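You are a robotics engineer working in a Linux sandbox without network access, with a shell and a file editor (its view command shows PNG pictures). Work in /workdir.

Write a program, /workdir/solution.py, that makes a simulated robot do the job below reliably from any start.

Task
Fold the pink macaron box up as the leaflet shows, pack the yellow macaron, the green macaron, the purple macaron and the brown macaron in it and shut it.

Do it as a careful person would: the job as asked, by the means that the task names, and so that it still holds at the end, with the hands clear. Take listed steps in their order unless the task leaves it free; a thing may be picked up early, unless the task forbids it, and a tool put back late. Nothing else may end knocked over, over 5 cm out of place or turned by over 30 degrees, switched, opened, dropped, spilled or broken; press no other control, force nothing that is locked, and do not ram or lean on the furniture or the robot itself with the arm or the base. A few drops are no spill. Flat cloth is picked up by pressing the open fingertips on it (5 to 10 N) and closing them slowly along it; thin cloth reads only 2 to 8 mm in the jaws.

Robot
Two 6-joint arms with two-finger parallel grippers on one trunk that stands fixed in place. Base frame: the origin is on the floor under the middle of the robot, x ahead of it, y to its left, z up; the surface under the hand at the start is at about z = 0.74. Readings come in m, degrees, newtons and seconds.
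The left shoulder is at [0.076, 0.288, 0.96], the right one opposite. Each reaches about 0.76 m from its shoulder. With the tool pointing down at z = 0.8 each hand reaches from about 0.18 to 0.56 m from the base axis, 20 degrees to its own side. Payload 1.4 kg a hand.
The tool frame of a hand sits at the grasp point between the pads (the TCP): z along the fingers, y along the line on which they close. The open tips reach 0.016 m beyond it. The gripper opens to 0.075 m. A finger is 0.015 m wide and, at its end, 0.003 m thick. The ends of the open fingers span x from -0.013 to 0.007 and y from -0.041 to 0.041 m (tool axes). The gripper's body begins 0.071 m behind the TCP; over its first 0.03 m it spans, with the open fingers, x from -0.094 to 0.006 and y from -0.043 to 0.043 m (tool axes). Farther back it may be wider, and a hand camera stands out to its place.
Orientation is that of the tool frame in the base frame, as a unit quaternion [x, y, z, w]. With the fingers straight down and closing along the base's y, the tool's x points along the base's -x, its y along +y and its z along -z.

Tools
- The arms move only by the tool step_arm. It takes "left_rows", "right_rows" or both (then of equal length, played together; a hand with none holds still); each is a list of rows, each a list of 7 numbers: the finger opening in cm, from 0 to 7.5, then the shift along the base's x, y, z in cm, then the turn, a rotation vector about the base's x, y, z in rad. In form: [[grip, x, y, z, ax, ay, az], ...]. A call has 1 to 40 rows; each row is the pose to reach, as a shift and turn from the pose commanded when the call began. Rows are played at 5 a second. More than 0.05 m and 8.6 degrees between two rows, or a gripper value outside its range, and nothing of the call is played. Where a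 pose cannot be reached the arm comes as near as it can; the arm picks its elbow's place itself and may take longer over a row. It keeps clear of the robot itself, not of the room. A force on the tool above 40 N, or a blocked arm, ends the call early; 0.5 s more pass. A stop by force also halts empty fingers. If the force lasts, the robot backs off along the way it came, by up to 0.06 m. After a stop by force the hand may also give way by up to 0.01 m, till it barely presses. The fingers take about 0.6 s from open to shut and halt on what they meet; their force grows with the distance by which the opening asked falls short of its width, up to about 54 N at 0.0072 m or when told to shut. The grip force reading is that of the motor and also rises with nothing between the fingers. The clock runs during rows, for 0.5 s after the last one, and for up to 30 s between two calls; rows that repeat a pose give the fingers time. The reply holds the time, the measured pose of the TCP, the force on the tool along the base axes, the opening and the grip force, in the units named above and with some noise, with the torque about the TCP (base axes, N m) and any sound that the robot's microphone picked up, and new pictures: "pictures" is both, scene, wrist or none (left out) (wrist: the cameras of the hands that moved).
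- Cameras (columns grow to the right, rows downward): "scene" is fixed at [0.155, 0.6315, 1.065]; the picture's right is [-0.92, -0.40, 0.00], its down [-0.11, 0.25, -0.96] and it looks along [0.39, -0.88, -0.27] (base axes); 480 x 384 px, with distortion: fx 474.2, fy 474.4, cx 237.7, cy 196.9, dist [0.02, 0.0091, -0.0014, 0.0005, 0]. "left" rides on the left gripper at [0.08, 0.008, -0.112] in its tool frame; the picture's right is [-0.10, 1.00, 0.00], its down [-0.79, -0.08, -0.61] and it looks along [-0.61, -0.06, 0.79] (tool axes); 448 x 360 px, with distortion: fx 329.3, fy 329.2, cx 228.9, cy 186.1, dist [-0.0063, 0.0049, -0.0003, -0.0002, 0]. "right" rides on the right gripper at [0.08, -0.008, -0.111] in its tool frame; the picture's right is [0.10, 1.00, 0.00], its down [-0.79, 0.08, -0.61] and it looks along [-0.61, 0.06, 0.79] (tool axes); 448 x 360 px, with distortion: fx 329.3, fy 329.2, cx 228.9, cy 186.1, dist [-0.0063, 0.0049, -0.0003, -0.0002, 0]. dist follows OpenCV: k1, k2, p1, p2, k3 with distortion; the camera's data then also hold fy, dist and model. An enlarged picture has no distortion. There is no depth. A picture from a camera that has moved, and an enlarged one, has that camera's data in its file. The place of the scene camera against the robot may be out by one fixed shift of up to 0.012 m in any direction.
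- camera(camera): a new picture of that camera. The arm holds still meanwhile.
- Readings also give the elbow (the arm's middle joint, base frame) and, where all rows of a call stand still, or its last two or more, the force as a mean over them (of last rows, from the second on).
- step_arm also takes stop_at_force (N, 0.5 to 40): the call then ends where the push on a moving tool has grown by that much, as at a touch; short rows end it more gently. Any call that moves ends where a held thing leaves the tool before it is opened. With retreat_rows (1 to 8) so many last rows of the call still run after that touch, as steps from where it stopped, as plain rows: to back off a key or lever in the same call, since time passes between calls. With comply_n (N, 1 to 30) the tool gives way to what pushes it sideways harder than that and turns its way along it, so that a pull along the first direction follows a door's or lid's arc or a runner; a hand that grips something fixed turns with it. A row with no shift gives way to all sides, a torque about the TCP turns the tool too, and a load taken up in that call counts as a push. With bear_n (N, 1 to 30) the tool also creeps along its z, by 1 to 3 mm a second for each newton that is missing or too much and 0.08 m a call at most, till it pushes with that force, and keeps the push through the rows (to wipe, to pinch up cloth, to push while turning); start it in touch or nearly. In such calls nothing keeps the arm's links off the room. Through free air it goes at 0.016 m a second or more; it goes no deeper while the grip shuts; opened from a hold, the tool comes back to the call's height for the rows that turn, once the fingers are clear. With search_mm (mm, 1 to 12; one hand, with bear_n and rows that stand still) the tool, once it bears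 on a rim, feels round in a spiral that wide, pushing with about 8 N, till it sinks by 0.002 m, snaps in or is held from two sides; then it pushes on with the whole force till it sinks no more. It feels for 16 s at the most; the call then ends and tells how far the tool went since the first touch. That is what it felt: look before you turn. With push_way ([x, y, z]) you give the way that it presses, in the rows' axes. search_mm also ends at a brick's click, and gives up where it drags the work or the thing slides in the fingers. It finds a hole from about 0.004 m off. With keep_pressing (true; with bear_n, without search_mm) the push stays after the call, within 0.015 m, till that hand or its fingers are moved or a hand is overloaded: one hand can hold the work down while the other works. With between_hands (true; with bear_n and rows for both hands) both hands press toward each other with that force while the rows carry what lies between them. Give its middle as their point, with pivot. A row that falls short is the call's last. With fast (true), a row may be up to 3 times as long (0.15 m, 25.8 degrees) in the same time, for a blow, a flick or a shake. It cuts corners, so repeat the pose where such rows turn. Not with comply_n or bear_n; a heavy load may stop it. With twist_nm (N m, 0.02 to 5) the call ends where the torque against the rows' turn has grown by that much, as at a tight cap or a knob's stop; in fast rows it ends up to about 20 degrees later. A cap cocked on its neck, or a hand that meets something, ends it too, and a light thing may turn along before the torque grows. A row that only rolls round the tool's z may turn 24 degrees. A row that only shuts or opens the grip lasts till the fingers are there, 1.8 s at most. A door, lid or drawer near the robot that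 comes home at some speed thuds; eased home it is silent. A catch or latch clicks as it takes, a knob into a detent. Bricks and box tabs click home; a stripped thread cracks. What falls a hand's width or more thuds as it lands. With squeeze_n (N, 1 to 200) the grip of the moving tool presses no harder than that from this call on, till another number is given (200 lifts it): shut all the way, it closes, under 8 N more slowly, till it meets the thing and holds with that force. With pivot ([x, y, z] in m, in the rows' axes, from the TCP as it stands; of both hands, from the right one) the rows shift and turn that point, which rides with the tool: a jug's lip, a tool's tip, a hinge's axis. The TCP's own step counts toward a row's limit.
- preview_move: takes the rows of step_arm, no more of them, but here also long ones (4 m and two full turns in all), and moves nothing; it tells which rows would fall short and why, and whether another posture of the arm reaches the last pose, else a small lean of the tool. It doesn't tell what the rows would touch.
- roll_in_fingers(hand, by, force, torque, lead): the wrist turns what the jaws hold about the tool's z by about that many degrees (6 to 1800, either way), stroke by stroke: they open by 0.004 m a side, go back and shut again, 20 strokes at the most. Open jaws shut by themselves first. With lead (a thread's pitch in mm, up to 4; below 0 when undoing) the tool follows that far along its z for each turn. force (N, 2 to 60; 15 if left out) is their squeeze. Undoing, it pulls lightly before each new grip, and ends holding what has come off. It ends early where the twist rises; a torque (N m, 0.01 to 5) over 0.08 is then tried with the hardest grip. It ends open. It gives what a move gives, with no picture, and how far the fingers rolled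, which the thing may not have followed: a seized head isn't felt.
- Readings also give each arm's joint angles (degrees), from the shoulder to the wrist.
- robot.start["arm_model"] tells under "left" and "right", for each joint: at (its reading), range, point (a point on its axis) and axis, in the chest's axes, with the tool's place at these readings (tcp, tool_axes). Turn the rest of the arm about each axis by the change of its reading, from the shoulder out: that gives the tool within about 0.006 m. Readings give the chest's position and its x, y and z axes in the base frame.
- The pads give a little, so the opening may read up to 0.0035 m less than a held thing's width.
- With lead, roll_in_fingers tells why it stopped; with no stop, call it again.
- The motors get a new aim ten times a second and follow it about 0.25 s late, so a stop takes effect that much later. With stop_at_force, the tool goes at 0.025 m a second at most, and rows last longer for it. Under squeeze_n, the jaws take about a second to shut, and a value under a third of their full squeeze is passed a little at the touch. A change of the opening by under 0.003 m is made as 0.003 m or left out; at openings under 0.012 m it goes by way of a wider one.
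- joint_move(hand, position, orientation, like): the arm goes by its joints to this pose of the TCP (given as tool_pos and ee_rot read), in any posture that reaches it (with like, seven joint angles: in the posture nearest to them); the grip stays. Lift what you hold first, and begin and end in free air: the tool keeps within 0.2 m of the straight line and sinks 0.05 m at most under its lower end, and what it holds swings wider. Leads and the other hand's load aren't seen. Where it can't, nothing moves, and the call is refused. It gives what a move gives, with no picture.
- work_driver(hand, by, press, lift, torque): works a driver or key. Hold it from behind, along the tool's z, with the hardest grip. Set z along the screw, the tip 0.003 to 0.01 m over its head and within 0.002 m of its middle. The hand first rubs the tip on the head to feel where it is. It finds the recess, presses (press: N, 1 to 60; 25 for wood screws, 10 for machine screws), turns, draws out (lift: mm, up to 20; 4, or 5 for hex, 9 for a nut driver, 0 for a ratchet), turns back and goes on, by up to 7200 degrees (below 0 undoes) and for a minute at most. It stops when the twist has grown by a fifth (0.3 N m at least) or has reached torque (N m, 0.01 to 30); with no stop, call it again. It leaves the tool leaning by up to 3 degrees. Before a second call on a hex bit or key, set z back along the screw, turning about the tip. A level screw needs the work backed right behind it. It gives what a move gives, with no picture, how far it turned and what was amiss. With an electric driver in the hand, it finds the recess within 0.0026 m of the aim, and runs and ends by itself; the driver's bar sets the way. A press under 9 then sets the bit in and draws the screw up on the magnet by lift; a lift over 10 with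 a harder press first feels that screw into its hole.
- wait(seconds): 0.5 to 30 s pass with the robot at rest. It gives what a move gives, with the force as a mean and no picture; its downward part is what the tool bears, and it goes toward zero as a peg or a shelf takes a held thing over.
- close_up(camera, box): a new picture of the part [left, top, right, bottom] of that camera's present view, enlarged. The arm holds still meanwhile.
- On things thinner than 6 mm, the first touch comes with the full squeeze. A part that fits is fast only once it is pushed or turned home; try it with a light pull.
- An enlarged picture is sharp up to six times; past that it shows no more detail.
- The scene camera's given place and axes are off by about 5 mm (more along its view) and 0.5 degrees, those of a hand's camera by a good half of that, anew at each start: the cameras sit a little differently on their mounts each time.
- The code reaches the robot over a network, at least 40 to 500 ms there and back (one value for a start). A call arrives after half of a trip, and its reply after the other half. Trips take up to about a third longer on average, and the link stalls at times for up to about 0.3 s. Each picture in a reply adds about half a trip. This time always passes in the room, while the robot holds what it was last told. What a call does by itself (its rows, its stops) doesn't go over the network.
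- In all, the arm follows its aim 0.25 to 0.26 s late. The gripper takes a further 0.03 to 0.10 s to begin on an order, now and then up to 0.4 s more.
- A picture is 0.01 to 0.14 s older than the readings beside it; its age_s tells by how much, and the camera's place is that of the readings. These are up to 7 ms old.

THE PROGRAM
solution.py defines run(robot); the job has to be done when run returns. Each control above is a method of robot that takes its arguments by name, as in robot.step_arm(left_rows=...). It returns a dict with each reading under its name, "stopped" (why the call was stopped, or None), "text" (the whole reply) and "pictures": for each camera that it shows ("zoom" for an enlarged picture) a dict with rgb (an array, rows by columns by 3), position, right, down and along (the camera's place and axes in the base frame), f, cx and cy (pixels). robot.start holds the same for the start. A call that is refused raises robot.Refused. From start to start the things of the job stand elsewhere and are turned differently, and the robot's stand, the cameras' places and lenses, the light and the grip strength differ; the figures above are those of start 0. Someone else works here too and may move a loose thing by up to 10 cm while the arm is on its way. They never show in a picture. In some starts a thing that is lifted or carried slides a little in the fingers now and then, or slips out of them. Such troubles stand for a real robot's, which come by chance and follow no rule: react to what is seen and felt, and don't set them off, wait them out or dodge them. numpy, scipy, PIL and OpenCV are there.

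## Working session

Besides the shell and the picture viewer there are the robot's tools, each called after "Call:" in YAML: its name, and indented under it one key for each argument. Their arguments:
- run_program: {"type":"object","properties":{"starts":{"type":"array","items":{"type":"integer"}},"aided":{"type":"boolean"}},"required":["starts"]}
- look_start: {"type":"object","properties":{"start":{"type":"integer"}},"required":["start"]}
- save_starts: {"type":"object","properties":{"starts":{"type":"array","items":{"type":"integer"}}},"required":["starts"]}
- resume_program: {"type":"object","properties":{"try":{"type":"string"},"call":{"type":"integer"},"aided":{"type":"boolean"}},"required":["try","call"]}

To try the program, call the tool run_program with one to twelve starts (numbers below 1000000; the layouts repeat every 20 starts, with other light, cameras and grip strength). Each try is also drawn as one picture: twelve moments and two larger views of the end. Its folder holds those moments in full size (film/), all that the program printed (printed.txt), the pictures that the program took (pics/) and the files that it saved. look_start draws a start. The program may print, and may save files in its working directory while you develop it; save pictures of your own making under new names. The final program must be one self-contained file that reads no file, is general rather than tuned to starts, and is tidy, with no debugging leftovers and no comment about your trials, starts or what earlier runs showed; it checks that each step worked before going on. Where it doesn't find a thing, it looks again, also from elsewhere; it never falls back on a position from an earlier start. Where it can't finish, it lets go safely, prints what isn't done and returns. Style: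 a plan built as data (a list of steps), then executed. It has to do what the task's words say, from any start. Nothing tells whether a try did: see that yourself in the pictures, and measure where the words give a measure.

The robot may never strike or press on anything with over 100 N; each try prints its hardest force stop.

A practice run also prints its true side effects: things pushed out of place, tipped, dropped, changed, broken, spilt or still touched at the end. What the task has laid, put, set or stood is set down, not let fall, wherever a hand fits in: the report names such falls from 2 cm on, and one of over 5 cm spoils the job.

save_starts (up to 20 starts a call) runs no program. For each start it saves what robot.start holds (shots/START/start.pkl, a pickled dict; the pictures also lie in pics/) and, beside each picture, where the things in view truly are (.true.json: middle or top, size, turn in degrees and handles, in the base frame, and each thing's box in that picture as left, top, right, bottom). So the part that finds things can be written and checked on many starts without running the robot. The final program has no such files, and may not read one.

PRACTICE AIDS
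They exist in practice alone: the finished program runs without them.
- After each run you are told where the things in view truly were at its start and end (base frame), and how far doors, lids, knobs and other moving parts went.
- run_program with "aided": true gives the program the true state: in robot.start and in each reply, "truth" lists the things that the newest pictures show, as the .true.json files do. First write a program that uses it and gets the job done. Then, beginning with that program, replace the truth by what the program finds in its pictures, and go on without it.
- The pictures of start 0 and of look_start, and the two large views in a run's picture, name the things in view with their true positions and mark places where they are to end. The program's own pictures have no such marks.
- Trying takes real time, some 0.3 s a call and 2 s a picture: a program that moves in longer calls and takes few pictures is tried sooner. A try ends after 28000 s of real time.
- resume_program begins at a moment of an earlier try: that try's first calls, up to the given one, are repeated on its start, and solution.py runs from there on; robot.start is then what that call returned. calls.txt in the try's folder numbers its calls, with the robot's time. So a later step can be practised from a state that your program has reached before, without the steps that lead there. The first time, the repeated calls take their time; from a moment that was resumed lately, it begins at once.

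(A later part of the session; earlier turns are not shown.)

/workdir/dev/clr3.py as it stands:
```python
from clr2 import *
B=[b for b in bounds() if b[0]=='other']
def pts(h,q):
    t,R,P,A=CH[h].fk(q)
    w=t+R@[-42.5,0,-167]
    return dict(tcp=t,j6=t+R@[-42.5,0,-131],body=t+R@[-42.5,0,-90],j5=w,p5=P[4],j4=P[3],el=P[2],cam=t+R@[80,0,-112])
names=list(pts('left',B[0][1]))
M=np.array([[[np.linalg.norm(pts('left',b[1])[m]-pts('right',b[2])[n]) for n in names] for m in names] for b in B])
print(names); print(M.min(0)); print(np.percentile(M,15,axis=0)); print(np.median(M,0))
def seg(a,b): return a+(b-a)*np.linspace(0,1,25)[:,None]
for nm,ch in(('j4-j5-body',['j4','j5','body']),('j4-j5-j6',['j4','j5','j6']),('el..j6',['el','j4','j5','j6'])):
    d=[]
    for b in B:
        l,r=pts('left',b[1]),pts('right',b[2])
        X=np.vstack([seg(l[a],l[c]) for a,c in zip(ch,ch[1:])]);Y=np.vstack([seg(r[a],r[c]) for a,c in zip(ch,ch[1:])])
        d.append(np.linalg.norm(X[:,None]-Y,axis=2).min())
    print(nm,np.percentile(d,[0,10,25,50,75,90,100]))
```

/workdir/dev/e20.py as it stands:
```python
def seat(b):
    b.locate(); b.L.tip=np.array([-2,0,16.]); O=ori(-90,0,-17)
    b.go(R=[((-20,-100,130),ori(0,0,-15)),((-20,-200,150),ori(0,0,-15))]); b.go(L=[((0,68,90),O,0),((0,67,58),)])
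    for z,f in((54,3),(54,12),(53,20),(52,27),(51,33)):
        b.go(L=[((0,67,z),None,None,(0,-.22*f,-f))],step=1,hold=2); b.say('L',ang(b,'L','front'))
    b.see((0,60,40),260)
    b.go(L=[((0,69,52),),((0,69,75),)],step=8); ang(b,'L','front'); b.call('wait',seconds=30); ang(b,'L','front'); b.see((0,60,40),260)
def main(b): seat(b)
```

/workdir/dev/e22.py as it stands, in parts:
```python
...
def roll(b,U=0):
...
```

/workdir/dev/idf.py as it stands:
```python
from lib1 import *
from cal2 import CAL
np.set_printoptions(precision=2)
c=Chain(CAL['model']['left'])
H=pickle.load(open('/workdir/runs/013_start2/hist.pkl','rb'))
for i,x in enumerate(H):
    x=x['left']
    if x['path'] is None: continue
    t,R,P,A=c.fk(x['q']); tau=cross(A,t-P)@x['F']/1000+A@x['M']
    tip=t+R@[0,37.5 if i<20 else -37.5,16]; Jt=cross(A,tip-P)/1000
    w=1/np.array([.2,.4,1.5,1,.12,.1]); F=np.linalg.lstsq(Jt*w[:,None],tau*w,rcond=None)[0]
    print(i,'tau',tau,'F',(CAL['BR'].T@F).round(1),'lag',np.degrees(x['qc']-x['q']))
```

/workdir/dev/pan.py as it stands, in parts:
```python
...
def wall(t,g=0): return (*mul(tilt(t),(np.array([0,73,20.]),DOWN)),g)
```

View /tmp/g.png

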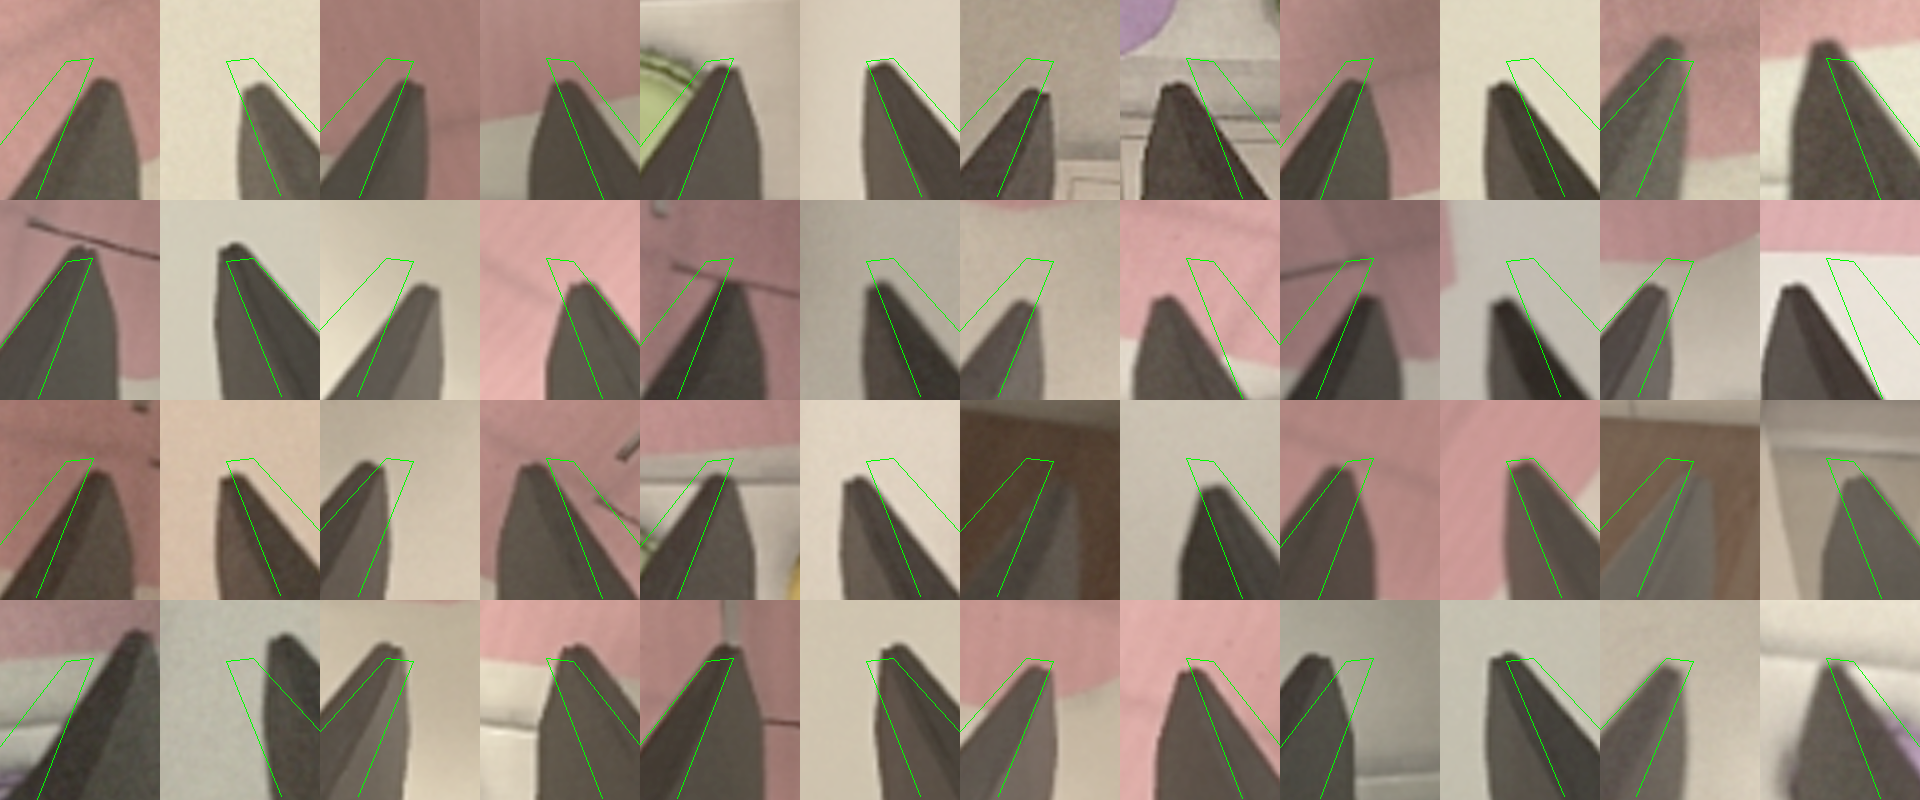

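```bash
mkdir -p /workdir/src /workdir/dev/old; cd /workdir/dev; mv e[0-9].py e1[0-9].py e20.py idf.py idk.py lib0.py clr3.py old/ ; cd ../src
cat > a_core.py <<'E'
"""Folds the pink macaron box, packs the four macarons and shuts it.

Lengths are in mm and angles in degrees; joint angles alone are in radians.
The world frame is the robot's base frame, raised to the table's top.
The box frame (u, v, z) lies under the middle of the box's floor: u points away
from the robot, v toward the front wall. A frame is a pair (origin, axes).
"""
import re

import cv2
import numpy as np
from scipy.ndimage import map_coordinates
from scipy.optimize import least_squares
from scipy.spatial.transform import Rotation

X, Y, Z = np.eye(3)
ORIGIN = np.zeros(3)
WORLD = (ORIGIN, np.eye(3))
DOWN = np.diag([-1., 1., -1.])
TABLE = 740.


class Trouble(Exception):
    """A step did not go as it should."""


# ---------------------------------------------------------------- geometry

def vec(*values):
    return np.array(values, float)


def cos_sin(angle):
    return np.cos(np.radians(angle)), np.sin(np.radians(angle))


def cross(a, b):
    return a[..., [1, 2, 0]] * b[..., [2, 0, 1]] - a[..., [2, 0, 1]] * b[..., [1, 2, 0]]


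def exp_turn(radians):
    return cv2.Rodrigues(np.asarray(radians, float))[0]


def log_turn(axes):
    if np.trace(axes) < 2.9999:
        return cv2.Rodrigues(axes)[0].ravel()
    return (axes - axes.T)[[2, 0, 1], [1, 2, 0]] / 2


def turn(degrees):
    """The rotation by a rotation vector in degrees."""
    return exp_turn(np.radians(degrees))


def squared(axes):
    """The rotation nearest to a rounded matrix."""
    left, _, right = np.linalg.svd(np.array(axes, float))
    return left @ right


def compose(*frames):
    origin, axes = WORLD
    for shift, rotation in frames:
        origin, axes = origin + axes @ shift, axes @ rotation
    return origin, axes


def inverse(frame):
    return -frame[1].T @ frame[0], frame[1].T


def about(point, rotation):
    return point - rotation @ point, rotation


def placed(x, y, yaw=0):
    return vec(x, y, 0), turn(yaw * Z)


def lean(yaw, to_u=0, to_v=0):
    """Tool axes: fingers down, turned by yaw, the wrist leaning toward +u and +v."""
    return turn([-to_v, to_u, 0]) @ turn(yaw * Z) @ DOWN


# ---------------------------------------------------------------- the arms

JOINTS = [0, 1, 3, 4, 5, 6]
LINK_MASSES = vec(0, 1.47, .98, .47, .4, .65)
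USUAL_TORQUES = vec(0, 8, 4.7, 0, 0, 0)
SERVO_GIVE = 1 / vec(350, 350, 300, 25, 22, 12)
SERVO_LAG = np.radians([.08, .28, .16, .46, .43, .55])
JOINT_FRICTION = vec(.49, 0, .84, .2, .165, .115)
TORQUE_NOISE = vec(.4, .6, .6, .15, .13, .1)
FINGERTIP = vec(0, 0, 16)

# An arm's errors: joint offsets, sag per N m, shift and tilt of its base, shift and tilt of its camera.
OFFSET, SAG, BASE_SHIFT, BASE_TILT, CAMERA_SHIFT, CAMERA_TILT = (
    slice(0, 6), slice(6, 12), slice(12, 15), slice(15, 18), slice(18, 21), slice(21, 24))
USUAL_ERRORS = np.r_[np.zeros(6), 0, .05, 0, .55, 1.35, 0, np.zeros(12)]
ERROR_SPREAD = np.r_[1.5, 1.5, 1.5, 4, 4, 4, 1e-3, .05, .05, .25, .4, 1e-3,
                     10, 10, 6, .8, .8, .5, 2.5, 2.5, 2.5, .35, .35, .35]


class Chain:
    """An arm's kinematics as its motors read them."""

    def __init__(self, model, chest):
        self.rest = np.radians(np.array(model['at'])[JOINTS])
        self.points = (np.array(model['point'])[JOINTS] + chest) * 1000
        self.axes = np.array(model['axis'])[JOINTS]
        self.axes /= np.linalg.norm(self.axes, axis=1)[:, None]
        self.tool = (np.array(model['tcp']) + chest) * 1000, squared(np.array(model['tool_axes']).T)

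    def forward(self, q):
        """The tool's place and axes, and a point and the direction of each joint's axis."""
        shift, rotation = WORLD
        points, axes = [], []
        for point, axis, angle in zip(self.points, self.axes, q - self.rest):
            points.append(rotation @ point + shift)
            axes.append(rotation @ axis)
            step = exp_turn(axis * angle)
            shift, rotation = shift + rotation @ (point - step @ point), rotation @ step
        return rotation @ self.tool[0] + shift, rotation @ self.tool[1], np.array(points), np.array(axes)

    def solve(self, place, rotation, q):
        for _ in range(40):
            now, turned, points, axes = self.forward(q)
            miss = np.r_[place - now, 150 * log_turn(rotation @ turned.T)]
            if abs(miss).max() < .01:
                break
            jacobian = np.vstack([cross(axes, now - points).T, 150 * axes.T])
            step = np.linalg.solve(jacobian.T @ jacobian + np.eye(6), jacobian.T @ miss)
            q = q + step * min(1, .4 / max(abs(step).max(), 1e-9))
        return q

    def gravity(self, q):
        """The torques of the arm's own weight about its joints."""
        _, rotation, p, axes = self.forward(q)
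        centres = np.array([p[0], *(p[1:4] + p[2:5]) / 2, p[5], p[5] + 30 * rotation[:, 2]])
        masses = np.cumsum(LINK_MASSES[::-1])[::-1]
        levers = np.cumsum((LINK_MASSES[:, None] * centres)[::-1], 0)[::-1] - masses[:, None] * p
        return (cross(levers, -9.81e-3 * Z) * axes).sum(1)


class Arm:
    """One arm: its errors, its readings and its last command.

    Poses are those of the point `tip` of the tool, in the frame `frame`.
    """

    def __init__(self, name, start):
        self.name = name
        self.side = 1 if name == 'left' else -1
        self.chain = Chain(start['arm_model'][name], np.array(start['chest position']))
        self.errors = USUAL_ERRORS.copy()
        self.frame, self.tip = WORLD, FINGERTIP
        self.read(start)
        self.mount = compose(inverse(self.chain.forward(self.q)[:2]), camera_frame(start['pictures'][name]))
        self.white = np.ones(3)
        self.grip = self.width
        self.settle(self.q)

    def read(self, reply):
        def reading(key):
            return np.array(reply[f'{self.name}_{key}'], float)
        self.q = self.chain.solve(reading('tool_pos') * 1000, Rotation.from_quat(reading('ee_rot')).as_matrix(),
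                                  np.radians(reading('joint angles')[JOINTS]))
        self.force = reading('mean force' if f'{self.name}_mean force' in reply else 'force')
        self.moment = reading('moment')
        self.width = float(reading('grip_width')) * 1000

    def settle(self, q):
        """Notes that the arm is now commanded to stay at q."""
        self.aim = self.sent = q
        self.way, self.push = np.zeros(6), ORIGIN

    def bend(self, errors, torques):
        return np.radians(errors[OFFSET] + errors[SAG] * (torques - USUAL_TORQUES))

    def base(self, errors):
        """The frame of the readings, in the world."""
        return compose((errors[BASE_SHIFT] - TABLE * Z, np.eye(3)),
                       about(self.chain.points[0], turn(errors[BASE_TILT])))

    def tool(self, q, errors=None, torques=None):
        """Where the tool truly is in the world."""
        errors = self.errors if errors is None else errors
        torques = self.chain.gravity(q) if torques is None else torques
        return compose(self.base(errors), self.chain.forward(q + self.bend(errors, torques))[:2])

    def lens(self, errors):
        """Where the camera truly is in the tool's frame."""
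        return compose(self.mount, (errors[CAMERA_SHIFT], turn(errors[CAMERA_TILT])))

    def pose(self, q):
        place, axes = compose(inverse(self.frame), self.tool(q))
        return place + axes @ self.tip, axes

    def at(self):
        return self.pose(self.q)[0]

    def aimed(self):
        return self.pose(self.aim)[0]

    def solve(self, place, axes, q):
        """The readings at which the tip truly has this pose."""
        goal = compose(inverse(self.base(self.errors)), self.frame, (place - axes @ self.tip, axes))
        offset = np.radians(self.errors[OFFSET])
        true = self.chain.solve(*goal, q + offset)
        return true - self.bend(self.errors, self.chain.gravity(true - offset))

    def levers(self, q):
        """Joint torques per newton at the tip."""
        place, rotation, points, axes = self.chain.forward(q)
        return cross(axes, place + rotation @ self.tip - points) @ self.base(self.errors)[1].T @ self.frame[1] / 1000

    def give(self, q, push):
        """How far the joints yield when the tip pushes with this force."""
        return (SERVO_GIVE + abs(np.radians(self.errors[SAG]))) * (self.levers(q) @ push)

    def torques(self):
        place, _, points, axes = self.chain.forward(self.q)
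        return -(cross(axes, place - points) @ self.force / 1000 + axes @ self.moment)

    def felt(self):
        """The force with which the tip pushes, and where the tip then is."""
        levers = self.levers(self.q)
        push = np.linalg.lstsq(levers / TORQUE_NOISE[:, None],
                               (self.torques() - JOINT_FRICTION * self.way) / TORQUE_NOISE, rcond=None)[0]
        return push, self.pose(self.q - abs(np.radians(self.errors[SAG])) * (levers @ push))[0]

    def route(self, stops, step, angle):
        """Joint commands along stops (place, axes, opening, push); what a stop leaves out stays, but for the push."""
        rows = []
        q, way, grip, push = self.aim, self.way, self.grip, self.push
        place, axes = self.pose(q)
        for stop in stops:
            to_place, to_axes, to_grip, to_push = (
                old if new is None else np.array(new, float)
                for old, new in zip((place, axes, grip, ORIGIN), (*stop, None, None, None)))
            swing = log_turn(to_axes @ axes.T)
            count = max(1, int(np.ceil(max(np.linalg.norm(to_place - place) / step,
                                           np.degrees(np.linalg.norm(swing)) / angle,
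                                           np.linalg.norm(to_push - push) / 4) - .01)))
            for k in np.arange(1, count + 1) / count:
                last, q = q, self.solve(place + (to_place - place) * k, exp_turn(swing * k) @ axes, q)
                way = np.clip(way + (q - last) / np.radians(.04), -1, 1)
                force = push + (to_push - push) * k
                rows.append(dict(aim=q, way=way, push=force, grip=float(grip + (to_grip - grip) * k),
                                 sent=q + SERVO_LAG * way + self.give(q, force)))
            place, axes, grip, push = to_place, to_axes, to_grip, to_push
        return rows

    def row_count(self, first, second):
        """Into how many rows the way between two commands has to be cut."""
        (a, a_axes), (b, b_axes) = self.chain.forward(first)[:2], self.chain.forward(second)[:2]
        swing = np.degrees(np.linalg.norm(log_turn(b_axes @ a_axes.T)))
        return int(np.ceil(max(np.linalg.norm(b - a) / 46, swing / 8.2, 1)))

    def encode(self, rows):
        """Rows as step_arm takes them."""
        place, axes = self.chain.forward(self.sent)[:2]
        poses = [self.chain.forward(row['sent'])[:2] for row in rows]
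        return [[float(np.clip(row['grip'], 0, 75)) / 10, *((p - place) / 10).tolist(), *log_turn(r @ axes.T).tolist()]
                for row, (p, r) in zip(rows, poses)]


class Hands:
    """Moves the two arms and takes their pictures."""

    def __init__(self, robot):
        self.robot = robot
        self.left, self.right = self.arms = Arm('left', robot.start), Arm('right', robot.start)
        self.heard = ''

    def other(self, arm):
        return self.right if arm is self.left else self.left

    def call(self, control, **arguments):
        reply = getattr(self.robot, control)(**arguments)
        if 'left_tool_pos' in reply:
            for arm in self.arms:
                arm.read(reply)
        self.heard += ''.join(re.findall(r'heard:.*', reply['text']))
        return reply

    def move(self, arm, *stops, **options):
        self.move_both({arm: stops}, **options)

    def move_both(self, stops, step=25, angle=7, hold=1, **options):
        """Leads each arm along its stops, with at most `step` and `angle` to a row."""
        routes = {arm: arm.route(its_stops, step, angle) for arm, its_stops in stops.items()}
        length = max(map(len, routes.values())) + hold
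        rows = {arm: [] for arm in routes}
        for i in range(length):
            ends = {arm: (rows[arm][-1]['sent'] if i else arm.sent, route[min(i, len(route) - 1)])
                    for arm, route in routes.items()}
            count = max(arm.row_count(first, row['sent']) for arm, (first, row) in ends.items())
            for arm, (first, row) in ends.items():
                rows[arm] += blend(first, row, count)
        self.play(rows, options)

    def play(self, rows, options):
        restarts = 0
        while any(rows.values()):
            reply = self.call('step_arm', **{f'{arm.name}_rows': arm.encode(rows[arm][:40]) for arm in rows}, **options)
            if reply['stopped']:
                for arm in self.arms:
                    arm.settle(arm.q)
                restarts += 1
                if 'left the tool' not in reply['text'] or restarts > 3:
                    raise Trouble(f"the move was stopped: {reply['stopped']}")
                done = int(re.search(r'stopped in row (\d+)', reply['text']).group(1)) - 1
                rows = {arm: blend(arm.q, rows[arm][done], 4) + rows[arm][done + 1:] for arm in rows}
                continue
            for arm in rows:
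                vars(arm).update(rows[arm][:40][-1])
            if 'short' in reply['text']:
                for arm in rows:
                    arm.settle(arm.q)
                raise Trouble('a pose was out of reach')
            rows = {arm: rows[arm][40:] for arm in rows}

    def swing(self, arm, place, axes):
        """Moves an arm by its joints through free air; this also makes its command exactly known."""
        q = arm.solve(np.array(place, float), axes, arm.q)
        place, axes = arm.chain.forward(q)[:2]
        self.call('joint_move', hand=arm.name, position=(place / 1000).tolist(),
                  orientation=Rotation.from_matrix(axes).as_quat().tolist(),
                  like=np.insert(np.degrees(q), 2, 0).tolist())
        arm.settle(q)

    def look(self, arm):
        return View(arm, self.call('camera', camera=arm.name)['pictures'][arm.name])


def blend(first, row, count):
    return [dict(row, sent=first + (row['sent'] - first) * k / count) for k in range(1, count + 1)]


def camera_frame(picture):
    return np.array(picture['position']) * 1000, squared(np.c_[picture['right'], picture['down'], picture['along']])
E
cat > b_vision.py <<'E'


# ---------------------------------------------------------------- the card

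class Panel:
    """A flat part of the card, with the crease that joins it to its parent."""

    def __init__(self, parent, crease, outward, corners, cut):
        self.parent, self.crease, self.axis = parent, vec(*crease, 1.5), vec(outward[1], -outward[0], 0)
        self.corners = np.c_[np.array(corners, float), np.full(len(corners), 1.5)]
        sides = np.roll(self.corners, -1, 0) - self.corners
        lengths = np.linalg.norm(sides, axis=1)
        self.normals = cross(sides, Z) / lengths[:, None]
        self.normals *= np.sign(self.normals[0] @ (self.corners[0] - self.corners.mean(0)))
        self.reach = (self.normals * self.corners).sum(1)
        marks = [(i, along) for i, length in enumerate(lengths) if length > 9
                 for along in np.linspace(3, length - 3, max(2, int(length / 4))) / length]
        self.marks = np.array([self.corners[i] + along * sides[i] for i, along in marks])
        self.mark_normals = self.normals[[i for i, _ in marks]]
        self.mark_cut = np.array([cut[i] == 'x' for i, _ in marks])


def card_panels():
    """The blank; 'x' marks an edge that is cut, '-' one that is creased."""
    def band(width, v, end_width, end_v):
        return [(-width, v), (width, v), (end_width, end_v), (-end_width, end_v)]
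    panels = {
        'floor': Panel(None, (0, 0), (0, 1), band(71.5, -76.5, 71.5, 76.5), '----'),
        'front': Panel('floor', (0, 76.5), (0, 1), band(71.5, 76.5, 71.5, 124.6), '-x-x'),
        'ridge': Panel('front', (0, 124.6), (0, 1), band(68, 124.6, 68, 131.4), '----'),
        'inner': Panel('ridge', (0, 131.4), (0, 1), band(68, 131.4, 64.5, 176), '-x-x'),
        'back': Panel('floor', (0, -76.5), (0, -1), band(71.5, -76.5, 71.5, -124.7), '-x-x'),
        'lid': Panel('back', (0, -124.7), (0, -1), band(67.3, -124.7, 67.3, -267.8), '----'),
        'flap': Panel('lid', (0, -267.8), (0, -1), band(61.5, -267.8, 50.5, -307.5), '-xxx')}
    for side, s in (('far', 1), ('near', -1)):
        def mirrored(corners, t=1):
            return [(s * u, t * v) for u, v in corners]
        panels[side] = Panel('floor', (s * 71.5, 0), (s, 0),
                             mirrored([(71.5, -73), (119.5, -73), (119.5, 73), (71.5, 73)]), '-x--')
        for end, t in (('front', 1), ('back', -1)):
            panels[f'{side} {end} ear'] = Panel(side, (0, t * 73), (0, t), mirrored(
                [(74.5, 73), (118, 73), (118, 113), (107, 131), (74.5, 131)], t), '-xxxx')
        panels[f'{side} wing'] = Panel('lid', (s * 67.2, 0), (s, 0), mirrored(
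            [(67.3, -132.5), (79, -137.5), (90, -147), (99, -160), (106, -175), (106, -246), (67.3, -262)]), 'xxxxxx-')
        panels[f'{side} tab'] = Panel('inner', (0, 176), (0, 1), mirrored(
            [(22, 176), (55, 176), (54, 179), (23, 179)]), '--x-')
    return panels


PANELS = card_panels()


def box_frame(state):
    """A state holds the box's x, y and yaw, the angle of each crease, and z, roll and pitch where it is lifted."""
    return (vec(state['x'], state['y'], state.get('z', 0)),
            turn(state['yaw'] * Z) @ turn([state.get('roll', 0), state.get('pitch', 0), 0]))


def panel_frames(state, frame=WORLD):
    frames = {None: frame}
    for name, panel in PANELS.items():
        frames[name] = frames[panel.parent]
        if state.get(name):
            frames[name] = compose(frames[name], about(panel.crease, turn(state[name] * panel.axis)))
    del frames[None]
    return frames


# ---------------------------------------------------------------- seeing

PINK = vec(1, -1.55, .55)


def white_of(pictures):
    """The table's colour in these pictures of one camera."""
    pixels = np.vstack([cv2.GaussianBlur(p['rgb'].astype('f4'), (0, 0), 1.5)[::4, ::4].reshape(-1, 3) for p in pictures])
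    light = pixels.mean(1)
    bright = (pixels.max(1) < 250) & (light > .6 * np.percentile(light, 95))
    colours = pixels[bright] / light[bright, None]
    pink = colours @ PINK
    return np.median(colours[abs(pink - np.percentile(pink, 15)) < .05], 0)


class View:
    """A picture of a hand's camera, with the camera's true place."""
    SHRINK = 4

    def __init__(self, arm, picture):
        self.arm, self.picture = arm, picture
        self.q = arm.chain.solve(*compose(camera_frame(picture), inverse(arm.mount)), arm.q)
        self.torques = arm.chain.gravity(self.q)
        self.camera = self.camera_with(arm.errors)
        rgb = cv2.GaussianBlur(picture['rgb'].astype('f4'), (0, 0), .6) / arm.white
        self.light, self.pink = rgb.mean(2), rgb @ PINK
        smooth = cv2.GaussianBlur(rgb, (0, 0), .9)
        self.colour = smooth / (smooth.mean(2, keepdims=True) + 5)
        red, green, blue = self.colour.transpose(2, 0, 1)
        self.card = (self.colour @ PINK > .2) & (red > blue + .08) & (blue > green - .06)
        self.level = np.percentile(np.where(self.card, self.light / .7, self.light), 88)
        self.dark = (self.light < .42 * self.level) & ~self.card
        votes = np.where(self.card, 1, np.where(self.dark, 0, -1)).astype('f4')
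        self.votes = cv2.resize(votes, None, fx=1 / self.SHRINK, fy=1 / self.SHRINK, interpolation=cv2.INTER_AREA)

    def camera_with(self, errors):
        return compose(self.arm.tool(self.q, errors, self.torques), self.arm.lens(errors))

    def pixels(self, points):
        """Pixels of points given in the camera's frame."""
        lens = self.picture
        flat = np.clip(points[..., :2] / np.maximum(points[..., 2:], 10), -3, 3)
        x, y = flat[..., 0], flat[..., 1]
        k1, k2, p1, p2, _ = lens.get('dist', np.zeros(5))
        r = np.minimum(x * x + y * y, 1.5)
        gain = 1 + r * (k1 + r * k2)
        return np.stack([lens['cx'] + lens['f'] * (x * gain + 2 * p1 * x * y + p2 * (r + 2 * x * x)),
                         lens['cy'] + lens.get('fy', lens['f']) * (y * gain + p1 * (r + 2 * y * y) + 2 * p2 * x * y)], -1)

    def project(self, points):
        return self.pixels((points - self.camera[0]) @ self.camera[1])

    def ground(self, pixels, height):
        """The points at this height that the pixels show."""
        lens = self.picture
        rays = np.c_[(pixels - (lens['cx'], lens['cy'])) / lens['f'], np.ones(len(pixels))] @ self.camera[1].T
        return self.camera[0] + rays * (height - self.camera[0][2]) / rays[:, 2:]

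    def cover(self, corners):
        """A small mask of the card, from the corners of all its panels in the world."""
        points = np.round(((self.project(corners) + .5) / self.SHRINK - .5) * 8).astype('i4')
        mask = np.zeros(self.votes.shape, 'u1')
        for polygon in CORNER_SLICES:
            cv2.fillConvexPoly(mask, points[polygon], 1, shift=3)
        return mask

    def outline(self, frames):
        """The marks of the card where pink has to end in this picture: panel, point on it, pixel, outward normal."""
        eye = self.camera[0]
        names, local, points, outward, beyond, bare = [], [], [], [], [], []
        for name, (origin, axes) in frames.items():
            panel = PANELS[name]
            marks = panel.marks + 1.5 * np.sign((eye - origin) @ axes[:, 2] - 1.5) * Z
            world, normals = marks @ axes.T + origin, panel.mark_normals @ axes.T
            here = self.project(world)
            along = self.project(world + cross(normals, axes[:, 2])) - here
            across = along[:, ::-1] * (1, -1) / (np.linalg.norm(along, axis=1)[:, None] + 1e-9)
            spread = ((self.project(world + normals) - here) * across).sum(1)
            across *= np.sign(spread)[:, None]
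            edge = ((self.project((2 * panel.marks - marks) @ axes.T + origin) - here) * across).sum(1)
            keep = (abs(spread) > .2) & ((world - eye) @ self.camera[1][:, 2] > 30)
            names += [name] * keep.sum()
            local.append(marks[keep])
            points.append(world[keep])
            outward.append(across[keep])
            beyond.append((here + 4 * across)[keep])
            bare.append((panel.mark_cut & (edge > 2))[keep])
        names, (local, points, outward, beyond, bare) = np.array(names), map(np.concatenate, (local, points, outward, beyond, bare))
        pixels = self.project(points)
        rays = np.c_[(beyond - (self.picture['cx'], self.picture['cy'])) / self.picture['f'], np.ones(len(beyond))] @ self.camera[1].T
        keep = ((pixels > 3) & (pixels < vec(*self.light.shape[::-1]) - 4)).all(1)
        for name, (origin, axes) in frames.items():
            panel, start = PANELS[name], (eye - origin) @ axes
            for towards, margin in ((points - eye, 1.5), (rays, .5)):
                towards = towards @ axes
                share = (1.5 - start[2]) / (towards[:, 2] + 1e-9)
                hit = (share > 0) & ((start + towards * share[:, None]) @ panel.normals.T < panel.reach + margin).all(1)
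                keep &= ~(hit & (names != name) & (share < .985 if margin > 1 else ~bare))
        return names[keep], local[keep], pixels[keep], outward[keep]

    def edges(self, pixels, normals, reach):
        """Where the pink ends along each normal, whether it does so, and whether something dark hides the place."""
        steps = np.arange(-reach - 3, reach + 3.01, .5)
        line = pixels[:, None] + normals[:, None] * steps[:, None]
        pink, light, card, dark = (map_coordinates(image, [line[..., 1], line[..., 0]], order=1, mode='nearest')
                                   for image in (self.pink, self.light, self.card * 1., self.dark * 1.))
        drop = (pink[:, 3:-9] - pink[:, 9:-3]) * card[:, 1:-11]
        best = np.argmax(drop * (1 - .4 * abs(steps[6:-6]) / reach), 1)
        window = np.arange(len(pixels))[:, None], best[:, None] + np.arange(13)
        high, low = pink[window][:, :4].mean(1), pink[window][:, 8:].min(1)
        share = np.clip((pink[window][:, 2:11] - low[:, None]) / np.maximum(high - low, 1)[:, None], 0, 1)
        offsets = steps[best + 2] + (np.minimum.accumulate(share, 1).sum(1) - .5) * .5
        found = (high > 8) & (low < .5 * high) & (card[window][:, 1] > .5) & (light[window][:, 9:].max(1) > .7 * light[window][:, 1])
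        middle = len(steps) // 2
        return pixels + normals * offsets[:, None], found, dark[:, middle + 2:middle + 7].min(1) > .5


CORNER_ENDS = np.cumsum([0] + [len(panel.corners) for panel in PANELS.values()])
CORNER_SLICES = [slice(a, b) for a, b in zip(CORNER_ENDS, CORNER_ENDS[1:])]


def corners_of(state):
    """The corners of all panels in the box's frame."""
    return np.vstack([PANELS[name].corners @ axes.T + origin for name, (origin, axes) in panel_frames(state).items()])


def overlap(views, state, corners=None):
    """How well the card in this state covers the pink of the views, and nothing else."""
    origin, axes = box_frame(state)
    corners = (corners_of(state) if corners is None else corners) @ axes.T + origin
    return sum(float((view.cover(corners) * view.votes).sum()) for view in views)


def search(views, state, reach, swing):
    """The place within reach and swing of the state's at which the card covers the pink best."""
    corners = corners_of(state)
    for step, turn_step, count, turn_count in ((20, 9, round(reach / 20), round(swing / 9)), (8, 4, 2, 2), (3, 1.5, 2, 2)):
        span, turns = range(-count, count + 1), range(-turn_count, turn_count + 1)
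        state = max((dict(state, x=state['x'] + i * step, y=state['y'] + j * step, yaw=state['yaw'] + k * turn_step)
                     for i in span for j in span for k in turns), key=lambda s: overlap(views, s, corners))
    return state


class Fit:
    """The state that puts the card's edges on those of the views.

    `spreads` names the parts of the state that may change, and by about how much.
    `matched` gives for each panel how many of its marks lie on an edge, and how many ought to.
    """

    def __init__(self, views, state, spreads, reaches=(10, 5, 3)):
        keys, scale = list(spreads), vec(*spreads.values())
        first, change = vec(*(state.get(key, 0) for key in keys)), np.zeros(len(keys))

        def state_at(change):
            return dict(state, **dict(zip(keys, first + change * scale)))

        def misses(change):
            now = state_at(change)
            frames = panel_frames(now, box_frame(now))
            return np.concatenate([((view.project(local @ frames[name][1].T + frames[name][0]) - edges) * normals).sum(1)
                                   for view, name, local, edges, normals in pairs] + [change])

        for reach in reaches:
            pairs, self.matched = [], {name: np.zeros(2) for name in PANELS}
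            frames = panel_frames(state_at(change), box_frame(state_at(change)))
            for view in views:
                names, local, pixels, normals = view.outline(frames)
                edges, found, hidden = view.edges(pixels, normals, reach)
                close = found & (np.linalg.norm(edges - pixels, axis=1) < 2)
                for name in np.unique(names):
                    own = names == name
                    self.matched[name] += (own & close).sum(), (own & (close | ~hidden)).sum()
                    pairs.append((view, name, local[own & found], edges[own & found], normals[own & found]))
            soft = max(.6, reach / 5)
            for _ in range(3):
                miss = misses(change)
                jacobian = np.transpose([misses(change + 1e-3 * step) - miss for step in np.eye(len(keys))]) / 1e-3
                weights = np.r_[1 / (1 + (miss[:-len(keys)] / soft) ** 2) / 3, np.ones(len(keys))]
                self.information = jacobian.T @ (jacobian * weights[:, None])
                change = change - np.linalg.solve(self.information, jacobian.T @ (miss * weights))
        self.state = state_at(change)
        self.doubt = dict(zip(keys, np.sqrt(np.diag(np.linalg.inv(self.information))) * scale))
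        self.information = (self.information - np.eye(len(keys))) / np.outer(scale, scale)
        self.count, expected = sum(self.matched.values())
        self.share = self.count / max(expected, 1)
E
```

```text
(no output)
```

```bash
cd /workdir; ls; ls src dev; wc -l src/* dev/*.py
```

```text
dev
pics
runs
shots
solution.py
src
start0
dev:
cal2.py
clr.py
clr2.py
dry.py
e21.py
e22.py
e23.py
e24.py
e25.py
kin0.py
lib1.py
lib2.py
mg.py
mk
old
ops.py
pan.py
pr
sheet.py
vis0.py

src:
a_core.py
b_vision.py
  343 src/a_core.py
  254 src/b_vision.py
    8 dev/cal2.py
   22 dev/clr.py
   42 dev/clr2.py
   62 dev/dry.py
   63 dev/e21.py
   30 dev/e22.py
   12 dev/e23.py
   24 dev/e24.py
   17 dev/e25.py
   27 dev/kin0.py
  139 dev/lib1.py
  185 dev/lib2.py
   18 dev/mg.py
   97 dev/ops.py
   12 dev/pan.py
   10 dev/sheet.py
   57 dev/vis0.py
 1422 total
```

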